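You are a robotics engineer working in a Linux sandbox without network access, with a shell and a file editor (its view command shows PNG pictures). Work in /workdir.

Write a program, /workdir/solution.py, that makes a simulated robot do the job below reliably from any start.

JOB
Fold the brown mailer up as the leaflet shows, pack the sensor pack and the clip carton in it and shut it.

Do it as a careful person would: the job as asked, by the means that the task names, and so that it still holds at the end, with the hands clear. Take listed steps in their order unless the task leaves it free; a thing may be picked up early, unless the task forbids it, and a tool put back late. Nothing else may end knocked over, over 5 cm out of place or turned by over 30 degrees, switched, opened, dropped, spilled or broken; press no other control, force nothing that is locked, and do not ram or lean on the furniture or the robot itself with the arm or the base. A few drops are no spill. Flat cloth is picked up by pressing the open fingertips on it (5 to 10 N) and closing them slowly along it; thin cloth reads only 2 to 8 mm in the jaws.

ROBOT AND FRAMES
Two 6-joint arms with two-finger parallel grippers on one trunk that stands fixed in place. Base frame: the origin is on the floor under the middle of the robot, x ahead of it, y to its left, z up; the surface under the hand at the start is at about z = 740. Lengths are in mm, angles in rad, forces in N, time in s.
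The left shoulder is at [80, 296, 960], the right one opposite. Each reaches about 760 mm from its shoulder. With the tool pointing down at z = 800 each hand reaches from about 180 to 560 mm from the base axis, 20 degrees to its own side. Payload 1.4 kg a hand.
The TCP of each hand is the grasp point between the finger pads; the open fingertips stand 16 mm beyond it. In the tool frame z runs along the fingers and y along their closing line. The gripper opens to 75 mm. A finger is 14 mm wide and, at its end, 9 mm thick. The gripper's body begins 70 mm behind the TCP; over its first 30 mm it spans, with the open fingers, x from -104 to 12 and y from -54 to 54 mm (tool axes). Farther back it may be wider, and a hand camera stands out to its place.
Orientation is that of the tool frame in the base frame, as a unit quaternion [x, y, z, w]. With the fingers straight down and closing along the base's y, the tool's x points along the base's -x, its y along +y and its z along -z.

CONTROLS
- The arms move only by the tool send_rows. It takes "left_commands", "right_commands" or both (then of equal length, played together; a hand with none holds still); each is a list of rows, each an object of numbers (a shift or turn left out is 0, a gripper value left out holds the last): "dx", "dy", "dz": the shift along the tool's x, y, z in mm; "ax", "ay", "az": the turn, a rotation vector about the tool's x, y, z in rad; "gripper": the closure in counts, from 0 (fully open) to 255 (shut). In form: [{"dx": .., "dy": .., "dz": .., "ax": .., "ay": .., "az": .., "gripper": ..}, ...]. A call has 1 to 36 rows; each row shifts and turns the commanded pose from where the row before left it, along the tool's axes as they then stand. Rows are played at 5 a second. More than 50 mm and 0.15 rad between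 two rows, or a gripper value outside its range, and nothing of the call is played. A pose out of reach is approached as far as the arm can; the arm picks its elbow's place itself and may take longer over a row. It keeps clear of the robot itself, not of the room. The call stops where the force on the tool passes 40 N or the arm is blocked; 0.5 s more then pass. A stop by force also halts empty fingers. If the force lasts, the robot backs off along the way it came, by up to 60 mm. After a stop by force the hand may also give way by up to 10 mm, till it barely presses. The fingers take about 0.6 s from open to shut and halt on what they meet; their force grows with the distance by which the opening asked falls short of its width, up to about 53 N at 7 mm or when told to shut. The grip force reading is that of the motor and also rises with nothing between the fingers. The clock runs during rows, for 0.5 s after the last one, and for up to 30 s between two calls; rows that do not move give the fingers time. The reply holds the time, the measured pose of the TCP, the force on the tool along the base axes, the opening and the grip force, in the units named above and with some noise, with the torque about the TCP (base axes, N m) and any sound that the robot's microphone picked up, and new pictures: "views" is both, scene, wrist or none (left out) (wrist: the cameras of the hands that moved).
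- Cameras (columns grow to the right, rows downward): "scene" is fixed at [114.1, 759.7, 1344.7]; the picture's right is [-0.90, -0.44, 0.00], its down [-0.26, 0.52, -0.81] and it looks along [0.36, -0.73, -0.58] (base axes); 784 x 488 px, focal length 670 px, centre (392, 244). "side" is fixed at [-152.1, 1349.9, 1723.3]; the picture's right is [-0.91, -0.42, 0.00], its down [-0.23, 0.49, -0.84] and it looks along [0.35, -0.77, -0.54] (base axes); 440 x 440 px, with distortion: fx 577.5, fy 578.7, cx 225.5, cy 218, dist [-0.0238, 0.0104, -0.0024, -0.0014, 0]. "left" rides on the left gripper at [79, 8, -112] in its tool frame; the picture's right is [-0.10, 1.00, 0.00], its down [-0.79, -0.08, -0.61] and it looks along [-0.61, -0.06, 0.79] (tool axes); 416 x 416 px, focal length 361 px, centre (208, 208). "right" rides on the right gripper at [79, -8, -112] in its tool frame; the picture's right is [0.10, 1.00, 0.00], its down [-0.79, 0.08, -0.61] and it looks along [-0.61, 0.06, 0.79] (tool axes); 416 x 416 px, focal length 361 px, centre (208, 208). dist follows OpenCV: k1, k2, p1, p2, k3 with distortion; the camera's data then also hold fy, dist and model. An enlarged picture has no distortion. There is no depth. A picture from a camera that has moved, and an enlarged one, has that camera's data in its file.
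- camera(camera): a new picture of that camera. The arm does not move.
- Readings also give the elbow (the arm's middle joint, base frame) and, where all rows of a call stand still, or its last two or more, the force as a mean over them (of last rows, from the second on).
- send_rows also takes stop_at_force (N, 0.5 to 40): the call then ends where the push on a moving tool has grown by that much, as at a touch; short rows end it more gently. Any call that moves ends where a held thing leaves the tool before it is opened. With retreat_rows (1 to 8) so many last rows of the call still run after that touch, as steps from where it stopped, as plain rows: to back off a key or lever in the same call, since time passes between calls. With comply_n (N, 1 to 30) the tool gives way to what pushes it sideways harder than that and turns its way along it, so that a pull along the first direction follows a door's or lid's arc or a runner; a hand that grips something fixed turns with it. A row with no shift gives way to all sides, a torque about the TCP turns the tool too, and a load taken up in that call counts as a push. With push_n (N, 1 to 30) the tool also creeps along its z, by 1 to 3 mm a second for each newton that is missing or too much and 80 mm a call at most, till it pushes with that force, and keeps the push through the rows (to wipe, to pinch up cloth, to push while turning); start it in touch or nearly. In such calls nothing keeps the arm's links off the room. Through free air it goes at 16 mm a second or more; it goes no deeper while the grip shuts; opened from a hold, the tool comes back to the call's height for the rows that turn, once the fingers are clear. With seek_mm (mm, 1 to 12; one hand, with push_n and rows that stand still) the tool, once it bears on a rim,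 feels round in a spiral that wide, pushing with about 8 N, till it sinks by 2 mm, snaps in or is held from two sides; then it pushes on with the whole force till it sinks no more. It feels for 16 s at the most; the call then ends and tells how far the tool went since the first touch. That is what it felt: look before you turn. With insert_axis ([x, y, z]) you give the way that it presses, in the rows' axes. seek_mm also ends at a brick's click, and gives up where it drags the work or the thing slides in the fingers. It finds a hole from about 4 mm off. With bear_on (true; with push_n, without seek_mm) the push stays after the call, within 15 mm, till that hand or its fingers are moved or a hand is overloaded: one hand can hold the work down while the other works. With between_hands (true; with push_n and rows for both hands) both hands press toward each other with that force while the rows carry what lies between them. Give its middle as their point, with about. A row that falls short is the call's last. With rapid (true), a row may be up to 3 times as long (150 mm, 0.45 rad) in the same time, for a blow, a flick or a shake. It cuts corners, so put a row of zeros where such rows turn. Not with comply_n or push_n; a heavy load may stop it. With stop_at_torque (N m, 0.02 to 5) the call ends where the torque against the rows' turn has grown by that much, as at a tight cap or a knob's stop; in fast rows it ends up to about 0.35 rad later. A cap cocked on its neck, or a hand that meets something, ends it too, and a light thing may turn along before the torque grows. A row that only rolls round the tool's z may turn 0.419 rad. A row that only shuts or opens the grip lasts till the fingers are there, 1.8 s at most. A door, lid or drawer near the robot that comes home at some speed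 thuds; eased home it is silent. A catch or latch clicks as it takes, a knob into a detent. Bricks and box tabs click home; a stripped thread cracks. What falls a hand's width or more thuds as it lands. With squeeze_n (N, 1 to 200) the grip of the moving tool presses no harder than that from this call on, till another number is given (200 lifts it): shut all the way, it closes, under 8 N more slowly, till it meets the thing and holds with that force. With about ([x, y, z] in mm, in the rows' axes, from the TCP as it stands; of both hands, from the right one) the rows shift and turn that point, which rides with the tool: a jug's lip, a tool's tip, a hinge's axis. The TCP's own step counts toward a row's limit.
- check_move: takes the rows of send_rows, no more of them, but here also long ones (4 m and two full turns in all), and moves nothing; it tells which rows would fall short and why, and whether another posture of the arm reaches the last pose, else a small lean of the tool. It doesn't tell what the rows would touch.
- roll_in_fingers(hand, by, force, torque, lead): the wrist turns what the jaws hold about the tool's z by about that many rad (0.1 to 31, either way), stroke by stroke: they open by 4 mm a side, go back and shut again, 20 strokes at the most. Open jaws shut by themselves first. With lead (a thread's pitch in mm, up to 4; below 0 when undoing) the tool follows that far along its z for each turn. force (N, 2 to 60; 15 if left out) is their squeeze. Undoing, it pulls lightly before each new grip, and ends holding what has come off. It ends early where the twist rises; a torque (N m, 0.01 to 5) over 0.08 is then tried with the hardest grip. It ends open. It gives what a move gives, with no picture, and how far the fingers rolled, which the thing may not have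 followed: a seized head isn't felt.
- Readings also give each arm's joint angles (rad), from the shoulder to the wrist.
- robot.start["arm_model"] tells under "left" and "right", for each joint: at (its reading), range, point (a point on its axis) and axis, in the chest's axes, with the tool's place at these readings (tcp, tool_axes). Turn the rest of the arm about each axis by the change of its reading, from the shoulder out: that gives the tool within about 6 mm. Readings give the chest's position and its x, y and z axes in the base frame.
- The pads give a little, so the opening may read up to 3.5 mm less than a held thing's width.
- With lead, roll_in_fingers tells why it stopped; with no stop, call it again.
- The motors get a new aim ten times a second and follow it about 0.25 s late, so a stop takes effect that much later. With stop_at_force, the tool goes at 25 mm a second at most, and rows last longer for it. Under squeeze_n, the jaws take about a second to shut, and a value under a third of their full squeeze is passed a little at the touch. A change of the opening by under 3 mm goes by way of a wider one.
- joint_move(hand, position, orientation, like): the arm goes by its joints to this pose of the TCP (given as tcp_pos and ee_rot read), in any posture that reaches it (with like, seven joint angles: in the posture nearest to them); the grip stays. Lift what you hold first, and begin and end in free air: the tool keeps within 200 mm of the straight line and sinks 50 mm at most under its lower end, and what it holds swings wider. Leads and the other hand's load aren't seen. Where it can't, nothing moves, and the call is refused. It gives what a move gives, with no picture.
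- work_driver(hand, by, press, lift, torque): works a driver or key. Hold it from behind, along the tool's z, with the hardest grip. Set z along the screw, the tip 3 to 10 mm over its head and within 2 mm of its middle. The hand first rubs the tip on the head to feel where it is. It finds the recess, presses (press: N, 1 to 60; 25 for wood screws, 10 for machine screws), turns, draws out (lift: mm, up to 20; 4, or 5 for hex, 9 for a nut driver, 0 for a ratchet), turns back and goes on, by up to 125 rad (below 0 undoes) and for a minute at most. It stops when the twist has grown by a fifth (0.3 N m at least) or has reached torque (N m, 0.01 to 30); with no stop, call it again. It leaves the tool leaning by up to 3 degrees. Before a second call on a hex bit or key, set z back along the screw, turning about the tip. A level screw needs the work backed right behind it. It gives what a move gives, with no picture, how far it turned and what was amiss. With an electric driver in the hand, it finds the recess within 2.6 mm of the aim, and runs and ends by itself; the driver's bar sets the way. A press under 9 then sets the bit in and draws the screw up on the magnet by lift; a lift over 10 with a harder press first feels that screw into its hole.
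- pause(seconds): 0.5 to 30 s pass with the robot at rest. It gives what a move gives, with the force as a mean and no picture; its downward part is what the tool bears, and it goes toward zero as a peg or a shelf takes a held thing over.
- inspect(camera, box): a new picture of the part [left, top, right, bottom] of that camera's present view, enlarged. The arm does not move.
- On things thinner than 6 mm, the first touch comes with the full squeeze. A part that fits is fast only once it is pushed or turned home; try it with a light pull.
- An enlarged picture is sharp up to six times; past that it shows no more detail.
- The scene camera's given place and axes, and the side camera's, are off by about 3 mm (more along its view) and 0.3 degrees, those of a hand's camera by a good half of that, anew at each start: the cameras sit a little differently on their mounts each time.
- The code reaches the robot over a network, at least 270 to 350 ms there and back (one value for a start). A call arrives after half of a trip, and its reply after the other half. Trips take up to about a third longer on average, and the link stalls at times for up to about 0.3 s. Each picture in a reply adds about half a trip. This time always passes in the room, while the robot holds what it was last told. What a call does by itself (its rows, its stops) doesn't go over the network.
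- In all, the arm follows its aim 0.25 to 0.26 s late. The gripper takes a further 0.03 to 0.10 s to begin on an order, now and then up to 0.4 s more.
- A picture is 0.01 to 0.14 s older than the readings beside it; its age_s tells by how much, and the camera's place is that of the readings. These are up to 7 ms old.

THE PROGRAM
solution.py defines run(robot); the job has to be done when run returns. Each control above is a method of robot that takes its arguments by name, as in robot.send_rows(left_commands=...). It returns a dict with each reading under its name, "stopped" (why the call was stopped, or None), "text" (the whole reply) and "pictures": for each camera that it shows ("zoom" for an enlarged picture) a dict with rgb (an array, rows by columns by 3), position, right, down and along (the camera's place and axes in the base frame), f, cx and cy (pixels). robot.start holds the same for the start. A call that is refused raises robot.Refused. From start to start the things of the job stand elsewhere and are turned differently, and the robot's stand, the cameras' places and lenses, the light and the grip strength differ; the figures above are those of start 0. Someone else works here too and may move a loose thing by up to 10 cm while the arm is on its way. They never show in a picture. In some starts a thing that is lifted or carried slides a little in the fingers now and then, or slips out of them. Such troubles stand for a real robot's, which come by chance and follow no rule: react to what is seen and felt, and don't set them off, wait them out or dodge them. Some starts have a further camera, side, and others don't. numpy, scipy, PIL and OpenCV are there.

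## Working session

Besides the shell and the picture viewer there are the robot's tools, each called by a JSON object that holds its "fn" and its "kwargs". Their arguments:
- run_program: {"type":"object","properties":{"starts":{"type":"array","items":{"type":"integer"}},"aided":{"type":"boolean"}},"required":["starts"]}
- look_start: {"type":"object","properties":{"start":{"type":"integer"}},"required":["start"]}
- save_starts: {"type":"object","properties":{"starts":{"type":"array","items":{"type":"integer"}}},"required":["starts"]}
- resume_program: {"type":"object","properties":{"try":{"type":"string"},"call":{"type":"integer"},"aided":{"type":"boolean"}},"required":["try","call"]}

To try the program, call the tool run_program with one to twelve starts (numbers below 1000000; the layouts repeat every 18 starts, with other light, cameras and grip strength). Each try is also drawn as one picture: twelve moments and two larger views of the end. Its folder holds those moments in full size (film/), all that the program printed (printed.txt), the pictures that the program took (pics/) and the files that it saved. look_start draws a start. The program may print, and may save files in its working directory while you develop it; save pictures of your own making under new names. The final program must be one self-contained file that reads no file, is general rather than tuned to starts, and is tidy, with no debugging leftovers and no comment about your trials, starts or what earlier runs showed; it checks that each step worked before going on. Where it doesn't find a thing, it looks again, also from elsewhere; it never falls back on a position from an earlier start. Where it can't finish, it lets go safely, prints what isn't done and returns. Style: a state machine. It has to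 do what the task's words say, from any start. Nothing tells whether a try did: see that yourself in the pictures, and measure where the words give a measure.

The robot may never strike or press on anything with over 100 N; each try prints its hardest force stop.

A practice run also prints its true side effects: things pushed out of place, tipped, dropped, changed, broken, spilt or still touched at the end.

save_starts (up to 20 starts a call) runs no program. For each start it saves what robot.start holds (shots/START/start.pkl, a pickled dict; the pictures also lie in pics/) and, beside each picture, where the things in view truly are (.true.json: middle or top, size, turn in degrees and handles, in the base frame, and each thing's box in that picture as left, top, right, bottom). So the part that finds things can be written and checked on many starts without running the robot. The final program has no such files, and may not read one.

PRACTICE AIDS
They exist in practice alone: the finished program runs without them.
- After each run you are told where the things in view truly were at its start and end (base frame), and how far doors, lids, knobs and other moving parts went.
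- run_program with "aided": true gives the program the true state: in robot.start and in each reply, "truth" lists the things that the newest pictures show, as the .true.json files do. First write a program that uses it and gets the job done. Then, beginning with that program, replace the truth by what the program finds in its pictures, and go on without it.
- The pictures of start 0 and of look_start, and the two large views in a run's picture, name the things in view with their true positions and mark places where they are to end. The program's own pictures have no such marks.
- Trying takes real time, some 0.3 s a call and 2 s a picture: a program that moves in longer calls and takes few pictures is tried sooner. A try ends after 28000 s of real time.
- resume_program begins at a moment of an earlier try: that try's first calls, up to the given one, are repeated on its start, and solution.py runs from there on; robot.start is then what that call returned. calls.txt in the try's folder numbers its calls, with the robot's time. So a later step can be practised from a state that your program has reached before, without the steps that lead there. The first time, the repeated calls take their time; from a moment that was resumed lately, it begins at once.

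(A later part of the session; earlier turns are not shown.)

```bash
cd /workdir && sed -n 441,862p src/f_job.py
```

```text
        def contact(ear, angle, radius, off=0.0):
            normal = ear.ray(angle + 90)
            push = (not off) * 0.7 * ear.moment(angle) / radius * normal
            return Way(ear.hinge + radius * ear.ray(angle) - (1 + off) * normal, R, push, support(R, normal))

        hands.grip(**{OTHER[hand]: 69})
        self.touch_down(OTHER[hand], Way(box.at(-45 * s, 0, 2), tool(box.yaw + 90 - 90 * s, 25), at=(7, 0, 16)), 9)
        for wall, along in (('back', -15), ('front', 15)):
            name = wall + '_ear' + side
            if box.angle[name] > 70:
                continue
            first, ear = (Flap(shape, name, along) for shape in (box, box.folded(**{wall: 85})))
            start = contact(first, first.rest, 44, 12)
            self.travel(hand, start.shifted(box.way(35 * s, 0, 25)))
            hands.move(15, **{hand: [start.shifted(box.way(30 * s, 0, 0)), start]})
            sweep = [contact(ear, a, np.interp(a, (0, 80), (42, 31))) for a in np.linspace(ear.rest, 158, 13)]
            hands.move(6, settle=1, **{hand: sweep})
            say('ear', hand)
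            hands.move(8, **{hand: [contact(ear, a, 31, 0.1) for a in (140, 120, 100, 80)] + [contact(ear, 70, 31, 8)]})
            hands.move(20, **{hand: hands.goal[hand].shifted(box.way(45 * s, 0, 45))})
            self.box = self.box.folded(**{name: 86})
        self.rise(OTHER[hand], 90)

    def square_walls(self, side):
        """Presses one side's ears down onto the base, which stands the front and back walls upright."""
        hands, box, hand, s = self.hands, self.box, HAND_AT[side], SIGN[side]

        def press(wall, angle, force):
            d = 1 if wall == 'back' else -1
            top = box.folded(**{wall: angle}).on(wall + '_ear' + side, s * 121, d * 100.5)
            return Way(top, tool(box.yaw + 90), -force * UP, (-7 * d, 0, 16))

        for wall in ('back', 'front'):
            if box.angle[wall] < 85:
                ways = [press(wall, a, f) for a, f in zip(np.linspace(box.angle[wall], 92, 4), (0, 1.5, 2.5, 4))]
                self.travel(hand, ways[0].shifted(30 * UP))
                hands.move(5, settle=2, **{hand: ways})
                say(wall, hand)
                hands.move(5, **{hand: [press(wall, 88, 0), press(wall, 82, 0).shifted(12 * UP)]})
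                hands.move(15, **{hand: hands.goal[hand].shifted(30 * UP)})
                self.box = self.box.folded(**{wall: 85})

    def hold_base(self, side, work):
        holder = OTHER[HAND_AT[side]]
        points = [self.box.at(SIGN[side] * x, 0, 2) for x in (-10, -30)]
        self.touch_down(holder, self.holding_way(holder, points, work, self.obstacles())[0], 11)

    def pry_side(self, side):
        panel = Flap(self.box, 'inner' + side)
        R = panel.turn(-8, -90 * SIGN[side])
        self.hold_base(side, [panel.edge(R, 0, 12), panel.edge(R, 62)])
        self.pry(HAND_AT[side], panel, R, 62)
        self.box = self.box.folded(**{'top' + side: 14, 'inner' + side: 6})

    def roll_side(self, side):
        """Pushes the side panel up and over the ears, and closes the fingers on the double wall."""
        hands, box, hand, s = self.hands, self.box, HAND_AT[side], SIGN[side]
        astride = Way(box.at(78 * s, -8, 22), tool(box.yaw + 90, 12), opening=20)
        if box.angle['top' + side] + box.angle['inner' + side] > 150:
            hands.grip(**{hand: 44})
            self.travel(hand, astride.backed(60))
        else:
            ways = rolling_ways(box, side)
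            self.hold_base(side, ways[:-3:2])
            self.travel(hand, ways[0].shifted(box.way(30 * s, 0, 10)))
            hands.move(10, **{hand: ways[0].shifted(box.way(10 * s, 0, 0))})
            hands.move(5, settle=1, **{hand: ways[:-3]})
            say('up', hand)
            self.rise(OTHER[hand], 90)
            self.rest(OTHER[hand])
            hands.move(4, settle=1, **{hand: ways[-3:]})
            say('over', hand)
        self.box = box.folded(**dict.fromkeys(SIDE_WALL[side], 90))
        hands.move(4, settle=1, **{hand: astride})
        self.seat_tabs(side)
        self.rise(hand, 80)

    def seat_tabs(self, side):
        """Squeezes the double wall till its tabs stand over the slots, then drags the inner wall down till they click."""
        hands, hand = self.hands, HAND_AT[side]
        R = hands.goal[hand].R
        for squeeze, push in ((8, 15), (11, 20), (5, 12)):
            heard = hands.clicks
            hands.grip(45, **{hand: 0})
            grasp = Way(hands.point(hand), R)
            say('squeezed', hand)
            hands.grip(squeeze, **{hand: 0})
            try:
                hands.move(4, settle=2, **{hand: grasp.shifted(-3 * UP, -push * UP)})
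            except Snag as snag:
                print('pushing the tabs home:', snag)
            hands.move(8, **{hand: Way(hands.point(hand), R)})
            hands.grip(**{hand: 20})
            hands.move(6, **{hand: grasp})
            self.tabs[side] += hands.clicks - heard
            if self.tabs[side] >= 2:
                return

    # ---- the items

    def move_item(self, name, goal):
        """Takes an item across its width and lays it down at the goal."""
        hands, width = self.hands, ITEM_SIZE[name][1]

        def grasp(place, flip, tilt):
            R = tool(place.yaw + flip, tilt)
            return Way(place.at(0, 0, 3), R, at=(sole(R)[0], 0, 16))

        def score(option):
            hand, flip, end_flip, tilt = option
            take, leave = grasp(place, flip, tilt), grasp(goal, end_flip, tilt)
            rooms = (self.least_room(hand, [take, take.shifted(90 * UP)], 75, things),
                     self.least_room(hand, [leave, leave.shifted(100 * UP)], 60, things))
            return min(*rooms, 25) - abs(tilt) / 10

        place = self.find(name)
        del self.items[name]
        things = self.obstacles()
        self.items[name] = place
        (hand, flip, end_flip, tilt), room = best(product(SIDE, (0, 180), (0, 180), (0, 15, 30, -15, -28)), score)
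        say('pick %s %s %.0f' % (hand, tilt, room))
        self.rest(OTHER[hand])
        hands.grip(**{hand: 75})
        for _ in range(3):
            take = grasp(place, flip, tilt)
            self.travel(hand, take.shifted(75 * UP + 30 * take.R[:, 0] * [1, 1, 0]))
            seen = self.eyes.spot_item(name, self.eyes.hand_views(hand), self.box, self.items, place)
            if not seen:
                raise Snag('the %s is no longer where it was' % name)
            flip += 180 * (abs(wrap(seen.yaw - place.yaw)) > 90)
            still, place = seen.near(place, 20, 15, 180), seen
            self.items[name] = place
            if still:
                break
        take, leave = grasp(place, flip, tilt), grasp(goal, end_flip, tilt)
        hands.move(14, settle=1, **{hand: [take.shifted(45 * UP), take]})
        hands.grip(15, **{hand: 0})
        say('held', hand)
        if abs(hands.gap(hand) - width) > 7:
            raise Snag('the fingers missed the %s' % name)
        del self.items[name]
        try:
            hands.move(20, **{hand: take.shifted(90 * UP)})
            self.travel(hand, leave.shifted(90 * UP))
            if abs(hands.gap(hand) - width) > 7:
                raise Snag('the %s slipped out' % name)
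            self.items[name] = goal
            hands.move(12, settle=1, **{hand: [leave.shifted(15 * UP), leave]})
        except Snag:
            if hands.gap(hand) > width - 7 and name not in self.items:
                self.travel(hand, take.shifted(60 * UP))
                hands.move(12, **{hand: take})
            raise
        hands.grip(**{hand: hands.gap(hand) + 12})
        self.rise(hand, 100)
        self.find(name)

    def park(self, name):
        """Lays an item aside, clear of the blank and of the hands' work."""
        s, things = np.sign(self.items[name].centre[1]), [item_points(*item) for item in self.items.items() if item[0] != name]
        things = np.vstack(things + [self.box.points()])
        spots = [Placed((x, s * y), 0) for x in (370, 410, 450, 490) for y in (410, 435, 460)]
        self.move_item(name, best(spots, lambda p: min(cdist(item_points(name, p), things).min(), 90) - np.hypot(*(p.centre[:2] - (410, 410 * s))) / 4)[0])

    def packed_place(self, name):
        return Placed(self.box.at(0, 4), self.box.yaw, TABLE_Z + (2 if name == 'sensor pack' else 19))

    def pack(self, name):
        self.move_item(name, self.packed_place(name))

    # ---- the lid

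    def fold_wings(self):
        """Both hands fold the wings in at once, so that their pushes cancel, and bring the lid upright."""
        hands, box = self.hands, self.box
        rest = box.angle['lid']

        def contact(side, lid, wing, slide):
            shape, R = box.folded(lid=lid, **{'wing' + side: wing}), leaning(box, 45 * SIGN[side], 22)
            normal, down = shape.normal('wing' + side), unit(box.way(0, -0.3, -1))
            steep = normal @ R[:, 2] > 0
            point = shape.on('wing' + side, SIGN[side] * (108 if steep else 127), 186, 0)
            lever = np.cross(box.way(1, 0), point - shape.on('lid', 0, 111.4))
            push = (0.6 * wing + 5) / (31 if steep else 50) * normal * (wing > 0)
            push = push + np.clip((min(lid - rest, 55) - push @ lever) / max(down @ lever, 20), 0, 1.2) * down
            return Way(point - box.way(0, slide), R, push, support(R, normal) - (0, 0, 0 if steep else 16))

        marks = ((rest, 0, 0), (rest + 10, 15, 0), (rest + 20, 32, 0), (-16, 50, 1), (-12, 70, 3), (-6, 88, 6), (0, 100, 8),
                 (14, 102, 10), (28, 104, 10), (45, 106, 10))
        ways = {hand: [contact(side, max(lid, rest), max(wing, box.angle['wing' + side]), slide) for lid, wing, slide in marks]
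                for side, hand in HAND_AT.items()}
        for side, hand in HAND_AT.items():
            self.travel(hand, ways[hand][0].shifted(box.way(40 * SIGN[side], 0, 0)))
            hands.move(10, **{hand: ways[hand][0].shifted(box.way(8 * SIGN[side], 0, -4))})
        hands.move(6, settle=1, **ways)
        say('wings', 'left')
        hands.move(8, **{hand: [contact(side, *m) for m in ((20, 100, 12), (0, 90, 14))] for side, hand in HAND_AT.items()})
        hands.move(8, **{hand: hands.goal[hand].shifted(box.way(45 * SIGN[side], 0, 15)) for side, hand in HAND_AT.items()})
        self.box = box.moved(box.at(0, -18), box.yaw).folded(lid=-5, wingR=58, wingL=58)

    def fold_tuck(self):
        """Pinches the tuck flap of the upright lid and turns it over."""
        hands, box = self.hands, self.box

        def grasp(lid, fold, load=1.0):
            shape = box.folded(lid=lid, tuck=fold)
            push = load * shape.frames()['lid'][0] @ (0, -3 * (fold > 20), -fold / 110)
            turn = rot(np.radians(box.angle['back'] - 90 + lid + fold) * box.way(1, 0))
            return Way(shape.on('tuck', 20, 233), turn @ leaning(box, 45, 0, 90), push)

        lid, fold = box.angle['lid'], box.angle['tuck']
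        start = grasp(lid, fold, 0)
        hands.grip(right=50)
        self.travel('right', start.shifted(box.way(45, 0, 28)))
        hands.move(10, settle=1, right=start)
        hands.grip(30, right=0)
        hands.move(8, settle=1, right=[grasp(np.interp(a, (fold, 85), (lid, -18)), a) for a in np.linspace(fold, 124, 10)[1:]])
        say('over', 'right')
        hands.move(8, settle=1, right=[grasp(-10, 90, 0), grasp(0, 66, 0)])
        self.box = box.folded(lid=0, tuck=60)
        self.let_go('right')

    def lower_lid(self):
        """Each hand straddles a corner of the lid, keeps the wing in with one finger and brings the lid down with the other.

        Once the wings are between the side walls, one hand presses the lid down till its crease gives."""
        hands, box = self.hands, self.box

        def corner(side, lid, wing, slide, opening=42):
            s, shape = SIGN[side], box.folded(lid=lid, **{'wing' + side: wing})
            R, normal = leaning(box, 45 * s, 0, -s * np.interp(lid, (3, 60), (45, 22))), shape.normal('wing' + side)
            push = 0.045 * max(0, wing - box.angle['wing' + side]) * normal + 0.015 * (lid - box.angle['lid']) * unit(shape.normal('lid') - UP)
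            at = 7 * np.tanh(8 * normal @ R[:, 0]), -s * (21 + (opening - 42) / 8), 16
            return Way(shape.on('wing' + side, s * 107, 180, 0) - box.way(0, slide), R, push, at, opening)

        def top(lid, force):
            return on_face(box.folded(lid=lid), 'lid', -28, 182, leaning(box, -45, -8), force).shifted(box.way(0, -8), force * box.folded(lid=lid).normal('lid'))

        def release(hand):
            hands.grip(**{hand: 60})
            hands.move(10, **{hand: hands.goal[hand].backed(55)})
            hands.grip(**{hand: 0})

        rest = box.angle['lid']
        first = {hand: corner(side, rest, box.angle['wing' + side], 0, 62) for side, hand in HAND_AT.items()}
        hands.grip(left=62, right=62)
        for hand, way in first.items():
            self.travel(hand, way.backed(60))
        hands.move(10, settle=1, **first)
        marks = [(max(lid, rest), *more) for lid, *more in ((rest, 80, 0), (5, 100, 2), (20, 107, 6), (40, 110, 8), (60, 108, 8))]
        hands.move(5, settle=1, **{hand: [corner(side, *m) for m in marks] for side, hand in HAND_AT.items()})
        say('lowered', 'left')
        self.box = box.folded(lid=60, wingR=88, wingL=88)
        release('left')
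        hands.move(12, left=top(58, 0).shifted(box.way(0, 12, 22)))
        hands.move(5, settle=1, left=top(58, 1.2))
        release('right')
        self.rest('right')
        hands.move(4, settle=2, left=[top(72, 2), top(86, 2.5)])
        say('pressed', 'left')
        hands.wait(10)
        self.rise('left', 90)

    def tuck_in(self):
        """One hand stands behind the box while the other pushes the tuck flap in behind the front wall."""
        hands, box = self.hands, self.box
        R, rest, lid = leaning(box, 25, 12, 90), box.angle['tuck'], box.angle['lid']

        def tuck(lid, fold, closing=0.0):
            shape = box.folded(lid=lid, tuck=fold)
            point, creases = shape.on('tuck', 0, 252, 0), [shape.on('lid', 0, y) for y in (111.4, 216.2)]
            return Way(point, R, linkage_push(point, creases, (closing, 2 * (fold - rest)), box.way(1, 0)), support(R, box.way(0, 1, -1)))

        stop = on_face(box, 'back', 0, 98, leaning(box, -38, -12, -90), 0).shifted(box.way(0, 2))
        self.travel('left', stop.shifted(box.way(-30, 15, 35)))
        hands.move(10, settle=1, left=[stop.shifted(box.way(0, 12)), stop])
        self.travel('right', tuck(lid, rest).backed(35))
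        hands.move(8, settle=1, right=tuck(lid, rest))
        hands.move(4, settle=1, left=[stop.shifted(0, box.way(0, -push)) for push in (1, 2, 2.5)],
                   right=[tuck(lid - 2, max(rest, 72)), tuck(56, 90, -30), tuck(56, 106)])
        say('over', 'right')
        hands.move(4, settle=1, right=[tuck(66, 108, 60), tuck(73, 106, 80)])
        say('in', 'right')
        hands.move(6, left=stop.shifted(box.way(0, 10)), right=hands.goal['right'].shifted(box.way(0, -20, 10)))
        hands.move(15, left=stop.shifted(box.way(-40, 15, 45)), right=hands.goal['right'].shifted(box.way(20, -25, 70)))
        self.box = box.folded(lid=73, tuck=94)

    def press_lid(self):
        """Presses the lid down flush with the walls."""
        hands, box = self.hands, self.box

        def top(lid, force):
            return on_face(box.folded(lid=lid), 'lid', 0, 200, leaning(box, 15, 15, 90), force)

        self.travel('right', top(box.angle['lid'], 0).shifted(25 * UP))
        flush = 180 - box.angle['back']
        hands.move(4, settle=2, right=[top(box.angle['lid'], 0), top(flush - 7, 3), top(flush, 4)])
        say('shut', 'right')
        hands.wait(10)
        self.rise('right')
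        self.box = box.folded(lid=flush, tuck=84)


class Job(Folder):
    """The state machine: a state is a step and the panels that it moves, and what is seen after it decides the next."""

    TRIES = 6

    def __init__(self, robot):
        super().__init__(robot)
        self.tabs, self.visits, self.stage = dict.fromkeys(SIGN, 0), Counter(), 0
        walls, lid = ('front', 'back', 'lid'), ('lid', 'wingR', 'wingL', 'tuck')
        self.states = {
            'survey': (self.survey, None),
            'pry front wall': (self.pry_front, ('front',)),
            'raise front wall': (self.raise_front, ('front',)),
            'carry to fold': (lambda: self.carry(self.folding_place()), ('front',)),
            'fold back wall': (self.fold_back_wall, walls + ('tuck',)),
            'lean lid back': (self.lean_lid_back, walls + ('tuck',)),
            'fold front wall': (self.fold_front_wall, walls),
            'carry to pack': (partial(self.carry, PACKING_PLACE), walls),
            'fold wings': (self.fold_wings, lid),
            'fold tuck': (self.fold_tuck, lid),
            'lower lid': (self.lower_lid, lid),
            'tuck in': (self.tuck_in, ('lid', 'tuck')),
            'press lid': (self.press_lid, ('lid', 'tuck')),
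        }
        for side in SIGN:
            self.states.update({
                'fold ears ' + side: (partial(self.fold_ears, side), walls + EARS[side]),
                'square walls ' + side: (partial(self.square_walls, side), walls + EARS[side]),
                'pry side ' + side: (partial(self.pry_side, side), SIDE_WALL[side]),
                'roll side ' + side: (partial(self.roll_side, side), SIDE_WALL[side] + walls),
            })
        for name in ITEM_SIZE:
            self.states.update({'park ' + name: (partial(self.park, name), None), 'pack ' + name: (partial(self.pack, name), ('lid',))})
        self.stages = [('the table is not surveyed and cleared', self.next_to_clear),
                       ('the front and back walls are not up', self.next_for_walls),
                       ('the side walls are not locked', self.next_for_sides),
                       ('the items are not packed', self.next_to_pack),
                       ('the lid is not shut', self.next_to_shut)]

    def next_to_clear(self):
        if not self.box or len(self.items) < len(ITEM_SIZE) and not self.visits['park sensor pack'] + self.visits['park clip carton']:
            return 'survey'
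        for name in ITEM_SIZE:
            place = self.items.get(name)
            if not place or abs(place.centre[1]) < 385 or cdist(item_points(name, place), self.box.points()).min() < 30:
                return 'park ' + name

    def next_for_walls(self):
        angle = self.box.angle
        if angle['front'] < 9:
            return 'pry front wall'
        if angle['back'] < 50:
            if angle['front'] < 35:
                return 'raise front wall'
            return 'fold back wall' if self.box.near(self.folding_place(), 16, 7) else 'carry to fold'
        if angle['lid'] > -25:
            return 'lean lid back'
        if angle['front'] < 74 and not self.visits['carry to pack']:
            return 'fold front wall'
        if not self.box.near(PACKING_PLACE, 14, 5):
            return 'carry to pack'

    def next_for_sides(self):
        angle = self.box.angle
        open_sides = [side for side in SIGN if self.tabs[side] < 2]
        for side in open_sides:
            if min(angle[ear] for ear in EARS[side]) < 70:
                return 'fold ears ' + side
        for side in open_sides:
            if min(angle['front'], angle['back']) < 81 and angle['outer' + side] < 30 and self.visits['square walls ' + side] < 2:
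                return 'square walls ' + side
        for side in open_sides:
            return ('pry side ' if sum(angle[panel] for panel in SIDE_WALL[side]) < 9 else 'roll side ') + side

    def next_to_pack(self):
        for name in ITEM_SIZE:
            if name not in self.items or not self.items[name].near(self.packed_place(name), 9, 12, 180):
                return 'pack ' + name

    def next_to_shut(self):
        angle = self.box.angle
        if min(angle['wingR'], angle['wingL']) < 35 or angle['lid'] < -22:
            return 'fold wings'
        if angle['tuck'] < 40:
            return 'fold tuck'
        if angle['lid'] < 45:
            return 'lower lid'
        if angle['tuck'] < 74:
            return 'tuck in'
        if angle['lid'] + angle['back'] < 175:
            return 'press lid'

    def next_state(self):
            state = self.stages[self.stage][1]()
            if state:
                return state
            self.stage += 1

    def run(self):
        state = self.next_state()
        while state and self.visits[state] < self.TRIES:
            self.visits[state] += 1
            step, panels = self.states[state]
            mark(state)
            for action in [step] + ([] if panels is None else [partial(self.look, panels)]):
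                try:
                    action()
                except Snag as snag:
                    print('%s: %s' % (state, snag))
                    self.back_off()
            state = self.next_state()
        self.back_off()
        for undone, _ in self.stages[self.stage:]:
            print('Not done:', undone)


def run(robot):
    Job(robot).run()
```

```bash
cd /workdir && cat dev/eyes.py dev/aid.py; sed -n 60,126p dev/model.py; cat b.sh dry.py inj.py
```

```text
LENS = np.array([79.0, 0.0, -112.0])
GAZE = unit([-0.5, 0.0, 0.86])
NUDGE_SIGMA = np.r_[[1.0] * 3, [np.radians(0.2)] * 3]
ARM_SIGMA = np.r_[np.radians([0.6, 1.2, 0.8, 3, 2, 3]), 15, 6, 4, np.radians([0.5, 1.0, 0.01])]
MOUNT_SIGMA = np.r_[[2.0] * 3, [np.radians(0.2)] * 3]
STAND_SIGMA = np.r_[[4.0] * 3, [np.radians(0.35)] * 3]


def nudged(pose, by):
    c, R = pose
    return c + R @ by[:3], R @ rot(by[3:])


class View:
    """A picture, and where its camera stood."""

    def __init__(self, name, pic, hands):
        self.name, self.rgb = name, np.asarray(pic['rgb'])
        self.f, self.centre = np.array([pic['f'], pic.get('fy', pic['f'])]), np.array([pic['cx'], pic['cy']])
        if pic.get('dist') is not None:
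            K = np.array([[self.f[0], 0, self.centre[0]], [0, self.f[1], self.centre[1]], [0, 0, 1]])
            self.rgb = cv2.undistort(self.rgb, K, np.array(pic['dist'], float))
        self.warmth = warmth(self.rgb)
        self.given = self.pose = cam_pose(pic)
        self.nudge = np.zeros(6)
        if name in SIDE:
            p, R = hands.reading(name)
            self.q, self.given = hands.joints(name), (R.T @ (self.given[0] - p), R.T @ self.given[1])

    def place(self, offsets, mounts):
        c, R = nudged(self.given, mounts[self.name] + self.nudge)
        if self.name in SIDE:
            p, T = true_fk(self.name, self.q, offsets[self.name])
            c, R = p + T @ c, T @ R
        self.pose = c, R

    def project(self, P):
        d = (P - self.pose[0]) @ self.pose[1]
        return self.centre + self.f * d[..., :2] / np.maximum(d[..., 2:], 1.0)

    def slope(self, P, n):
        """How far the picture of P moves along n, for each mm that P moves."""
        d = (P - self.pose[0]) @ self.pose[1]
        g = n * self.f / d[:, 2:]
        return np.c_[g, -(g * d[:, :2]).sum(1) / d[:, 2]] @ self.pose[1].T


def find_edges(warm, uv, normal, reach):
    """Along each normal, the nearest step from card to something cooler: its distance, and whether there is one."""
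    t = np.arange(-reach - 3, reach + 3.01, 0.5)
    profile = sample(warm, uv[:, None] + t[None, :, None] * normal[:, None])
    t, step = t[6:-6], profile[:, 4:-8] - profile[:, 8:-4]
    step = np.where((profile[:, :-12] > 0.12) & (profile[:, 12:] < -0.02) & np.isfinite(step), step, 0) * (1 - 0.3 * (t / reach) ** 2)
    peak = step.max(1, keepdims=True)
    weight = np.where(np.abs(t - t[step.argmax(1), None]) <= 1.5, np.maximum(step - peak / 2, 0), 0)
    return (weight * t).sum(1) / (weight.sum(1) + 1e-9), peak[:, 0] > 0.08


def screws(P, g, points, axes):
    return np.einsum('nk,njk->nj', g, np.cross(axes, P[:, None] - points))


class Eyes:
    def __init__(self, robot, hands):
        self.robot, self.hands = robot, hands
        self.mounts = {name: np.zeros(6) for name in ('left', 'right', 'scene', 'side')}
        self.fixed = [name for name in ('scene', 'side') if name in robot.start['pictures']]
        self.box = Mailer()

    def fixed_views(self):
        return [self.placed(name, self.robot.camera(camera=name)['pictures'][name]) for name in self.fixed]

    def hand_views(self, *hands):
        pictures = self.hands.picture(*hands)
        return [self.placed(h, pictures[h]) for h in hands]

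    def placed(self, name, pic):
        view = View(name, pic, self.hands)
        view.place(self.hands.offset, self.mounts)
        return view

    def search_blank(self, views, cell=6.0):
        """The pose at which the flat blank's shape best fits the card seen on the table, and how well."""
        X, Y = np.meshgrid(np.arange(60, 800, cell), np.arange(-600, 600, cell), indexing='ij')
        warm = np.array([sample(v.warmth, v.project(np.stack([X, Y, 0 * X + TABLE_Z], -1))) for v in views])
        votes = (warm > 0.12).sum(0) - (warm < -0.04).sum(0)
        seen = np.clip(votes, -1, 1).astype(np.float32)
        found = []
        for yaw in range(0, 360, 4):
            shape = np.zeros((111, 111), np.uint8)
            for *_, outline in PANELS.values():
                cv2.fillPoly(shape, [np.round(outline @ rot_z(np.radians(yaw))[:2, :2].T / cell + 55).astype(np.int32)[:, ::-1].copy()], 1)
            kernel = 2.0 * shape - cv2.dilate(shape, np.ones((13, 13), np.uint8))
            score = cv2.filter2D(seen, -1, kernel.astype(np.float32), borderType=cv2.BORDER_CONSTANT) / np.abs(kernel).sum()
            i = np.unravel_index(score.argmax(), score.shape)
            found.append((score[i], X[i], Y[i], yaw))
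        score, x, y, yaw = max(found)
        return Mailer((x, y), yaw), score

    def outline(self, view, box):
        """Points of the card's outline in a view, and the outline's normals there."""
        frames, mask = box.frames(), np.zeros(view.warmth.shape, np.uint8)
        for name, (R, t) in frames.items():
            corners = view.project(t + np.c_[PANELS[name][3], np.ones(len(PANELS[name][3]))] @ R.T)
            cv2.fillPoly(mask, [np.round(16 * (corners - 0.5)).astype(np.int32)], 1, shift=4)
        P = np.vstack([t + RIMS[name][0] @ R.T for name, (R, t) in frames.items()])
        N = np.vstack([RIMS[name][1] @ R.T for name, (R, t) in frames.items()])
        T = np.vstack([np.cross(UP, RIMS[name][1]) @ R.T for name, (R, t) in frames.items()])
        uv = view.project(P)
        n = (view.project(P + T) - uv)[:, ::-1] * [1, -1]
        n *= np.sign(((view.project(P + N) - uv) * n).sum(1, keepdims=True)) / (np.linalg.norm(n, axis=1, keepdims=True) + 1e-9)
        mask = mask.astype(np.float32)
        free = (sample(mask, uv + 3 * n) == 0) & (sample(mask, uv + 7 * n) == 0) & ((P - view.pose[0]) @ view.pose[1][:, 2] > 40)
        return P[free], uv[free], n[free], RIM_PANEL[free]

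    def align(self, views, box, reaches, calibrate=False):
        """Moves the mailer's model, and with `calibrate` the arms' offsets and the cameras, till its outline fits the views."""
        offsets = dict(self.hands.offset)
        for reach in reaches:
            blocks = {'box': (np.zeros(3), np.array([100, 100, 1.0]))}
            blocks.update({i: (v.nudge, NUDGE_SIGMA * (1 if v.name in SIDE else 0.2)) for i, v in enumerate(views)})
            if calibrate:
                blocks.update({h + ' arm': (offsets[h], ARM_SIGMA) for h in SIDE})
                blocks.update({name: (m, MOUNT_SIGMA if name in SIDE else STAND_SIGMA) for name, m in self.mounts.items()})
            ends = np.cumsum([len(value) for value, _ in blocks.values()])
            span = {key: slice(end - len(blocks[key][0]), end) for key, end in zip(blocks, ends)}
            rows, misses, tried = [], [], 0
            for i, view in enumerate(views):
                P, uv, n, _ = self.outline(view, box)
                if not len(P):
                    continue
                miss, hit = find_edges(view.warmth, uv, n, reach)
                tried += len(P)
                P, g = P[hit], view.slope(P[hit], n[hit])
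                A = np.zeros((len(P), ends[-1]))
                A[:, span['box']] = np.c_[g[:, :2], screws(P, g, box.centre[None], UP[None])]
                A[:, span[i]] = -np.c_[g @ view.pose[1], screws(P, g, view.pose[0][None], view.pose[1].T)]
                if calibrate:
                    A[:, span[view.name]] = A[:, span[i]]
                    if view.name in SIDE:
                        pts, axes, _ = chain(view.name, view.q + offsets[view.name][:6])
                        pts += offsets[view.name][6:9]
                        A[:, span[view.name + ' arm']] = -np.c_[screws(P, g, pts[:6], axes), g, screws(P, g, pts[:1], np.eye(3))]
                rows.append(A)
                misses.append(miss[hit])
            if sum(map(len, misses)) < 30:
                return 0.0
            A, miss = np.vstack(rows), np.concatenate(misses)
            value, sigma = (np.concatenate(part) for part in zip(*blocks.values()))
            x, scale = np.zeros(len(value)), max(0.6, reach / 6)
            for softness in (4, 2, 1, 1):
                w = 1 / (1 + ((A @ x - miss) / (scale * softness)) ** 2) / (1.5 * scale) ** 2
                x = np.linalg.solve((A.T * w) @ A + np.diag(sigma ** -2), (A.T * w) @ miss - value / sigma ** 2)
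            box.centre = box.centre + np.r_[x[:2], 0]
            box.yaw = wrap(box.yaw + np.degrees(x[2]))
            if calibrate:
                offsets = {h: offsets[h] + x[span[h + ' arm']] for h in SIDE}
                self.mounts = {name: m + x[span[name]] for name, m in self.mounts.items()}
            for i, view in enumerate(views):
                view.nudge = view.nudge + x[span[i]]
                view.place(offsets, self.mounts)
        if calibrate:
            for hand in SIDE:
                self.hands.recalibrate(hand, offsets[hand])
        return (np.abs(A @ x - miss) < 1).sum() / tried


def looking_at(target, R, distance):
    """The pose in which the hand's camera looks at `target` from this far."""
    return Way(target - distance * R @ GAZE, R, at=LENS)


def calibration_ways(hand, box, count=10):
    """Poses that show the blank to the hand's camera, as unlike each other as can be."""
    options = []
    for k, (azimuth, tilt, roll) in enumerate(product(range(-150, 151, 30), (5, 25, 45), range(-135, 181, 45))):
        R = tool(azimuth, tilt, roll)
        way = looking_at(box.at(0, 40), R, (230, 330)[k % 2])
        if (R @ GAZE)[2] < -0.55 and way.tcp()[2] > TABLE_Z + 85 and room(hand, way) > 35:
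            options.append(way)
    q = np.array([ik(hand, w.tcp(), w.R)[0] for w in options])
    chosen = [int(np.linalg.norm(q - q.mean(0), axis=1).argmin())]
    while len(chosen) < min(count, len(options)):
        chosen.append(int(cdist(q, q[chosen]).min(1).argmax()))
    return [options[i] for i in sorted(chosen, key=lambda i: q[i, 5])]
import pickle
BASE=0; STATE={}
np.set_printoptions(precision=1, suppress=True, linewidth=200)
NAMES={'front wall':'front','back wall':'back','lid':'lid','tuck flap':'tuck'}
for t,n in (('L','left'),('R','right')):
    NAMES.update({n+' '+a:b+t for a,b in [('front ear','front_ear'),('back ear','back_ear'),('outer wall','outer'),('wall top','top'),('inner wall','inner'),('lid wing','wing')]})
class Tap:
    """Logs every call and keeps the newest truth."""
    def __init__(s,robot): s.r=robot; s.start=robot.start; s.n=BASE; s.things=dict(STATE.get('things',{})); s.log=[]; s.H=None; s.note(robot.start,'start')
    def note(s,rep,name):
        for t in rep.get('truth') or []: s.things[t['name'].replace('brown mailer ','')]=t
        s.log.append({k:v for k,v in rep.items() if k!='pictures'}|{'call':name,'n':s.n,'state':s.H and {'things':dict(s.things),'hands':{h:[np.array(x,float).tolist() for x in (*s.H.command[h],s.H.lag[h],s.H.goal[h].p,s.H.goal[h].R,s.H.goal[h].push,s.H.goal[h].at)] for h in SIDE}}})
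        for l in rep.get('text','').split('\n'):
            if l.strip() and not l.startswith(('time_s','left_','right_','chest ','left joints','right joints')) and name not in ('start','camera','inspect'): print('  >>',l[:200])
    def __getattr__(s,name):
        if name=='Refused': return s.r.Refused
        def call(**k):
            rep=getattr(s.r,name)(**k); s.n+=1; s.note(rep,name); return rep
        return call
class TruthEyes(Eyes):
    def __init__(s,tap,hands): super().__init__(tap,hands); s.tap=tap
    def see(s,*a,**k):
        m=s.tap.things['brown mailer']; b=s.box=s.box.folded(); b.centre=np.array([*m['centre'][:2],TABLE_Z]); b.yaw=float(m['yaw'])
        for n,t in s.tap.things.items():
            if n in NAMES: b.angle[NAMES[n]]=t['now']
        return b
    def item(s,name):
        t=s.tap.things[name]; return np.array([*t['centre'][:2],TABLE_Z]),t['yaw']
def say(tag,hand=None,at=None):
    keep=J.eyes.box; b=J.eyes.see(); J.eyes.box=keep; m=T.things['brown mailer']; t=''
    if hand:
        g=J.hands.goal[hand]; p=J.hands.point(hand,g.at)
        t='%s err%s F%s g%.0f'%(b.local(p),(p-g.p)@b.axes(),np.array(J.hands.reply[hand+'_ft_force'])@b.axes(),J.hands.gap(hand))
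    print('#%d'%T.n,tag,t,'| %.0f,%.0f,%.0f%s'%(*b.centre[:2],b.yaw,' z%s t%s'%(m['centre'][2],m['tilt']) if m['tilt'] or m['centre'][2]>741 else ''),' '.join('%s=%.0f'%(k.replace('front','f').replace('back','b').replace('_ear','e').replace('outer','o').replace('inner','i').replace('top','t').replace('wing','w'),v) for k,v in b.angle.items() if abs(v)>1.5 and not (k[-1] in 'LR' and k[0]!='w' and abs(v-90)<2.6 and b.angle['inner'+k[-1]]>80)))
def fake(centre=None,yaw=None,**angles):
    if type(T.r).__name__!='M': return
    m=T.things['brown mailer']=dict(T.things['brown mailer'])
    if centre: m['centre']=[*centre,741]; m['yaw']=yaw
    for n,k in NAMES.items():
        if k in angles: T.things[n]=dict(T.things[n],now=angles[k])
    T.r.cur['truth']=[]
def zoom(P=(0,0,30),size=220,cam='scene'):
    global SC
    if cam not in SC: SC[cam]=(T.start.get('pictures') or {}).get(cam) or T.camera(camera=cam)['pictures'][cam]
    pic=SC[cam]; P=J.eyes.box.at(*P); h,w=pic['rgb'].shape[:2]
    u,v=project(pic,P); k=pic['f']/np.linalg.norm(P-pic['position'])*size/2
    T.inspect(camera=cam,box=[int(max(0,u-k*1.5)),int(max(0,v-k)),int(min(w,u+k*1.5)),int(min(h,v+k))])
SC={}
def run(robot):
    global J,T
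    T=Tap(robot); H=Hands(T)
    if 'pictures' not in T.start or 'scene' not in T.start['pictures']: T.start['pictures']={'scene':None}
    J=Job(H,TruthEyes(T,H)); J.eyes.see()
    if START in CAL:
        for h in SIDE: H.offset[h]=np.array(CAL[START][0][h]); H.resync(h)
        J.eyes.mounts={k:np.array(v) for k,v in CAL[START][1].items()}
    for h,v in STATE.get('hands',{}).items():
        v=[np.array(x) for x in v]; H.command[h]=tuple(v[:2]); H.lag[h]=v[2]; H.goal[h]=Way(*v[3:])
    T.H=H
    try: exp()
    except Snag as e: say('SNAG %s'%e)
    finally:
        if type(robot).__name__!='M': pickle.dump(T.log,open('log.pkl','wb'))
def sample(img, uv):
    uv = (uv - 0.5).astype(np.float32)
    flat = uv.reshape(-1, uv.shape[-2], 2) if uv.ndim > 2 else uv[None]
    return cv2.remap(img, flat[..., 0], flat[..., 1], cv2.INTER_LINEAR, borderValue=np.nan).reshape(uv.shape[:-1] + img.shape[2:])


def heading(v):
    return np.degrees(np.arctan2(v[1], v[0]))


def wrap(degrees):
    return (degrees + 180) % 360 - 180


class Mailer:
    """Where the mailer lies and how far each panel is folded (degrees)."""

    def __init__(self, centre=(0, 0), yaw=0.0):
        self.centre, self.yaw = np.array([centre[0], centre[1], TABLE_Z]), yaw
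        self.angle = {name: 0.0 for name in PANELS}

    def axes(self):
        return rot_z(np.radians(self.yaw))

    def at(self, x, y, z=0.0):
        return self.centre + self.axes() @ [x, y, z]

    def way(self, x, y, z=0.0):
        return self.axes() @ [x, y, z]

    def local(self, p):
        return (p - self.centre) @ self.axes()

    def frames(self):
        """For each panel, the turn and shift that take its flat outline to its place in the room."""
        out = {'base': (self.axes(), self.centre)}
        for name, (parent, hinge, axis, _) in PANELS.items():
            if parent:
                R, t = out[parent]
                turn = rot(axis * np.radians(self.angle[name]))
                out[name] = R @ turn, t + R @ (hinge - turn @ hinge)
        return out

    def on(self, name, x, y, z=1.0):
        R, t = self.frames()[name]
        return t + R @ [x, y, z]

    def folded(self, **angles):
        other = Mailer(self.centre, self.yaw)
        other.angle = {**self.angle, **angles}
        return other

    def cloud(self, skip=()):
        """Points all over the raised parts of the card."""
        pts = np.vstack([t + PANEL_POINTS[name] @ R.T for name, (R, t) in self.frames().items() if name not in skip])
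        return pts[pts[:, 2] > TABLE_Z + 4]


def panel_points(outline, gap=10.0):
    grid = np.stack(np.meshgrid(*[np.arange(a + gap / 2, b, gap) for a, b in zip(outline.min(0), outline.max(0))]), -1).reshape(-1, 2)
    pts = np.vstack([rim(outline, 0.7 * gap)[0], grid[inside(outline, grid)]])
    return np.c_[pts, np.ones(len(pts))]


PANEL_POINTS = {name: panel_points(panel[3]) for name, panel in PANELS.items()}
RIMS = {name: [np.c_[part, np.full(len(part), z)] for part, z in zip(rim(panel[3], 3.5), (1.0, 0.0))] for name, panel in PANELS.items()}
RIM_PANEL = np.concatenate([[name] * len(pts) for name, (pts, _) in RIMS.items()])
#!/bin/bash
cd /workdir; ./mk.sh dev/kin.py dev/model.py dev/arms.py dev/eyes.py dev/skills.py dev/cal.py dev/aid.py dev/$1.py && shift && { [ -z "$2" ] || python3 inj.py "$@"; } && { [ -z "$1" ] || python3 dry.py "$@"; }
"""dry.py START | dry.py RUNDIR CALL : plays solution.py on a mock that keeps the truth frozen; reports reach and arm gap."""
import sys,pickle,json,glob,io,contextlib,os
import numpy as np
from scipy.spatial.transform import Rotation
np.set_printoptions(precision=0,suppress=True)
G={'__name__':'dataclasses'}; exec(open('solution.py').read(),G)
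s=int(sys.argv[1].split('start')[-1]); st=pickle.load(open(f'shots/{s%18}/start.pkl','rb')); th={}
for f in glob.glob(f'shots/{s%18}/pics/*.true.json'):
    for t in json.load(open(f))['things']: th[t['name']]=t
if len(sys.argv)>2:
    for e in pickle.load(open(sys.argv[1]+'/log.pkl','rb')):
        if e.get('n',0)>int(sys.argv[2]): break
        for t in e.get('truth') or []: th[t['name']]=t
        if 'left_tcp_pos' in e: st.update(e)
st['truth']=list(th.values()); st['text']=''; st['stopped']=None
class M:
    start=st; cur=dict(st); dry=1; n=0
    def send_rows(s,**k):
        s.cur=dict(s.cur); s.cur['pictures']=st['pictures']; tr={}; s.n+=1
        for h in ('left','right'):
            p=np.array(s.cur[h+'_tcp_pos']); R=Rotation.from_quat(s.cur[h+'_ee_rot']).as_matrix(); worst=(9,); tr[h]=[(p,R)]
            for r in k.get(h+'_commands',[]):
                p=p+R@[r.get(a,0) for a in('dx','dy','dz')]; R=R@G['rot']([r.get(a,0) for a in('ax','ay','az')])
                tr[h].append((p,R)); q,m=G['ik'](h,p,R)
                if m<worst[0]: worst=(round(m,2),p,np.degrees(q))
                C,r=G['arm_balls'](h,p,R); b=(np.hypot(np.maximum(C[:,0]-160,0),np.maximum(C[:,2]-860,0))-r).min()
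                if b<10: worst=(-1,'body',round(b),p)
            if worst[0]<.03: print('!!path',s.n,h,*worst)
            s.cur[h+'_tcp_pos']=p; s.cur[h+'_ee_rot']=Rotation.from_matrix(R).as_quat()
        g=min(G['arm_gap'](tr['left'][min(i,len(tr['left'])-1)],tr['right'][min(i,len(tr['right'])-1)]) for i in range(max(map(len,tr.values()))))
        if g<10: print('!!gap',s.n,round(g),s.cur['left_tcp_pos'],s.cur['right_tcp_pos'])
        return s.cur
    def inspect(s,camera,box=None): s.n+=1; return {'pictures':{**st['pictures'],'zoom':st['pictures']['scene']},'truth':st['truth']}
    def camera(s,camera): return s.inspect(camera)
    def pause(s,**k): s.n+=1; return s.cur
b=io.StringIO()
with contextlib.redirect_stdout(b): G['run'](M())
print('\n'.join(l for l in b.getvalue().split('\n') if '!!' in l or 'SNAG' in l or l[:1]!='#')[:2000] or 'dry ok')
import sys,pickle
e=[e for e in pickle.load(open(sys.argv[1]+'/log.pkl','rb')) if e['n']==int(sys.argv[2])][0]
open('solution.py','a').write('\nBASE=%s; STATE=%r\n'%(sys.argv[2],e['state']))
```

```bash
cd /workdir && sed -n 44,60p dev/model.py; cat mk.sh; ls runs/056_start17 runs/056_start17/pics | head -40; python3 - <<'E'
import pickle
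st=pickle.load(open('shots/17/start.pkl','rb'))
print(st.keys()); 
print({k:(v if k!='rgb' else v.shape) for k,v in st['pictures']['scene'].items()})
print({k:(v if k!='rgb' else v.shape) for k,v in st['pictures']['left'].items()})
L=pickle.load(open('runs/056_start17/log.pkl','rb'))
print(L[-1].keys())
for e in L[::-1]:
    if e.get('truth'):
        for t in e['truth']: print(str(t)[:330])
        break
print(L[-1]['text'])
E
df -h /workdir | tail -1; nproc; free -g
```

```text
    for name, (_, _, _, poly) in PANELS.items():
        p, n = rim(poly, gap)
        free = ~np.any([inside(o[3], p + 4 * n) for o in PANELS.values()], 0)
        P.append(p[free]); N.append(n[free])
    return np.vstack(P), np.vstack(N)
def project(pic, P, pose=None):
    c, R = pose if pose is not None else cam_pose(pic)
    d = (P - c) @ R
    z = np.maximum(d[..., 2], 1.0)
    return np.stack([pic['cx'] + pic['f'] * d[..., 0] / z, pic['cy'] + pic['f'] * d[..., 1] / z], -1)
def cam_pose(pic):
    R = np.array([pic['right'], pic['down'], pic['along']], float).T
    return np.array(pic['position'], float), Rotation.from_matrix(R).as_matrix()
def warmth(rgb):
    f = cv2.GaussianBlur(rgb.astype(np.float32), (0, 0), 0.7)
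    return (f[..., 0] - f[..., 2]) / (f[..., 0] + f[..., 2] + 30)
def sample(img, uv):
#!/bin/bash
cd /workdir; cat "$@" > solution.py; python3 -m py_compile solution.py
runs/056_start17:
calls.txt
film
film.png
log.pkl
pics
printed.txt
solution.py

runs/056_start17/pics:
389_scene.json
389_scene.png
390_zoom.json
390_zoom.png
401_zoom.json
401_zoom.png
dict_keys(['stopped', 'text', 'time_s', 'left_tcp_pos', 'left_ee_rot', 'left_ft_force', 'left_moment', 'left_finger_gap', 'left_grip_force', 'left_joint angles', 'left_elbow', 'right_tcp_pos', 'right_ee_rot', 'right_ft_force', 'right_moment', 'right_finger_gap', 'right_grip_force', 'right_joint angles', 'right_elbow', 'chest position', 'chest axes', 'pictures', 'arm_model'])
{'position': array([  90.1, -626.7, 1312.9]), 'right': array([ 0.9379, -0.3468,  0.    ]), 'down': array([-0.199 , -0.5382, -0.819 ]), 'along': array([ 0.284 ,  0.7681, -0.5738]), 'f': 670.4, 'cx': 392.0, 'cy': 244.0, 'age_s': 0.074, 'rgb': (488, 784, 3)}
{'position': array([ 209.3,  178.2, 1100.6]), 'right': array([0.0995, 0.9951, 0.0015]), 'down': array([ 0.7812, -0.079 ,  0.6192]), 'along': array([ 0.6162, -0.0604, -0.7853]), 'f': 361.3, 'cx': 208.0, 'cy': 208.0, 'age_s': 0.028, 'rgb': (416, 416, 3)}
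dict_keys(['stopped', 'text', '2.92 times; it has an f, cx and cy of its own', 'truth', 'call', 'n', 'state'])
{'name': 'brown mailer', 'centre': [406.0, 1.0, 741.0], 'size': [171.0, 107.0, 2.0], 'yaw': -90.0, 'tilt': 0, 'foot_top_z': [740.0, 742.0]}
{'name': 'sensor pack', 'centre': [408.0, 3.0, 750.0], 'size': [105.0, 50.0, 17.0], 'yaw': -91.0, 'tilt': 0, 'foot_top_z': [742.0, 759.0]}
{'name': 'brown mailer inside', 'top': [410.0, 1.0, 742.0], 'size': [132.0, 81.0], 'yaw': -90.0}
{'name': 'clip carton', 'centre': [409.0, 3.0, 767.0], 'size': [75.0, 46.0, 17.0], 'yaw': 89.0, 'tilt': 0, 'foot_top_z': [759.0, 776.0]}
{'name': 'brown mailer left wall top', 'centre': [406.0, 85.0, 799.0], 'moves': 'turns', 'axis': [1.0, 0.0, 0.0], 'pivot': [406.0, 87.0, 799.0], 'now': 91.1, 'shut_open': [90.0, 0.0]}
{'name': 'brown mailer right wall top', 'centre': [406.0, -83.0, 799.0], 'moves': 'turns', 'axis': [-1.0, 0.0, 0.0], 'pivot': [406.0, -86.0, 799.0], 'now': 88.7, 'shut_open': [90.0, 0.0]}
{'name': 'brown mailer left front ear', 'centre': [373.0, 84.0, 770.0], 'handles': [[392.0, 85.0, 768.0]], 'moves': 'turns', 'axis': [0.08, 0.0, -1.0], 'pivot': [350.0, 84.0, 770.0], 'now': 89.4, 'shut_open': [90.0, 0.0]}
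{'name': 'brown mailer right front ear', 'centre': [374.0, -83.0, 770.0], 'handles': [[392.0, -83.0, 768.0]], 'moves': 'turns', 'axis': [-0.08, 0.0, 1.0], 'pivot': [350.0, -83.0, 770.0], 'now': 89.4, 'shut_open': [90.0, 0.0]}
{'name': 'brown mailer left outer wall', 'centre': [406.0, 87.0, 770.0], 'moves': 'turns', 'axis': [1.0, 0.0, 0.0], 'pivot': [406.0, 87.0, 741.0], 'now': 89.5, 'shut_open': [90.0, 0.0]}
{'name': 'brown mailer right outer wall', 'centre': [406.0, -85.0, 770.0], 'moves': 'turns', 'axis': [-1.0, 0.0, 0.0], 'pivot': [406.0, -85.0, 741.0], 'now': 89.5, 'shut_open': [90.0, 0.0]}
{'name': 'brown mailer left inner wall', 'centre': [406.0, 82.0, 770.0], 'handles': [[406.0, 81.0, 750.0]], 'moves': 'turns', 'axis': [1.0, 0.0, 0.0], 'pivot': [406.0, 82.0, 799.0], 'now': 88.5, 'shut_open': [90.0, 0.0]}
{'name': 'brown mailer left lid wing', 'centre': [411.0, 79.0, 775.0], 'handles': [[401.0, 79.0, 754.0]], 'moves': 'turns', 'axis': [-1.0, 0.0, -0.04], 'pivot': [412.0, 78.0, 797.0], 'now': 88.6, 'shut_open': [90.0, 0.0]}
{'name': 'brown mailer right inner wall', 'centre': [406.0, -80.0, 771.0], 'handles': [[406.0, -80.0, 750.0]], 'moves': 'turns', 'axis': [-1.0, 0.0, 0.0], 'pivot': [406.0, -81.0, 799.0], 'now': 90.6, 'shut_open': [90.0, 0.0]}
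{'name': 'brown mailer right lid wing', 'centre': [411.0, -77.0, 775.0], 'handles': [[401.0, -78.0, 754.0]], 'moves': 'turns', 'axis': [1.0, 0.0, 0.04], 'pivot': [413.0, -77.0, 797.0], 'now': 89.0, 'shut_open': [90.0, 0.0]}
{'name': 'brown mailer left back ear', 'centre': [438.0, 85.0, 770.0], 'handles': [[420.0, 85.0, 768.0]], 'moves': 'turns', 'axis': [0.08, 0.0, 1.0], 'pivot': [461.0, 84.0, 770.0], 'now': 89.4, 'shut_open': [90.0, 0.0]}
{'name': 'brown mailer front wall', 'centre': [350.0, 1.0, 770.0], 'moves': 'turns', 'axis': [0.0, 1.0, 0.0], 'pivot': [352.0, 1.0, 741.0], 'now': 85.6, 'shut_open': [90.0, 0.0]}
2.92 times; it has an f, cx and cy of its own
/dev/vda        252G  2.4G   79G   3% /
2
               total        used        free      shared  buff/cache   available
Mem:               3           0           3           0           0           3
Swap:              0           0           0
```

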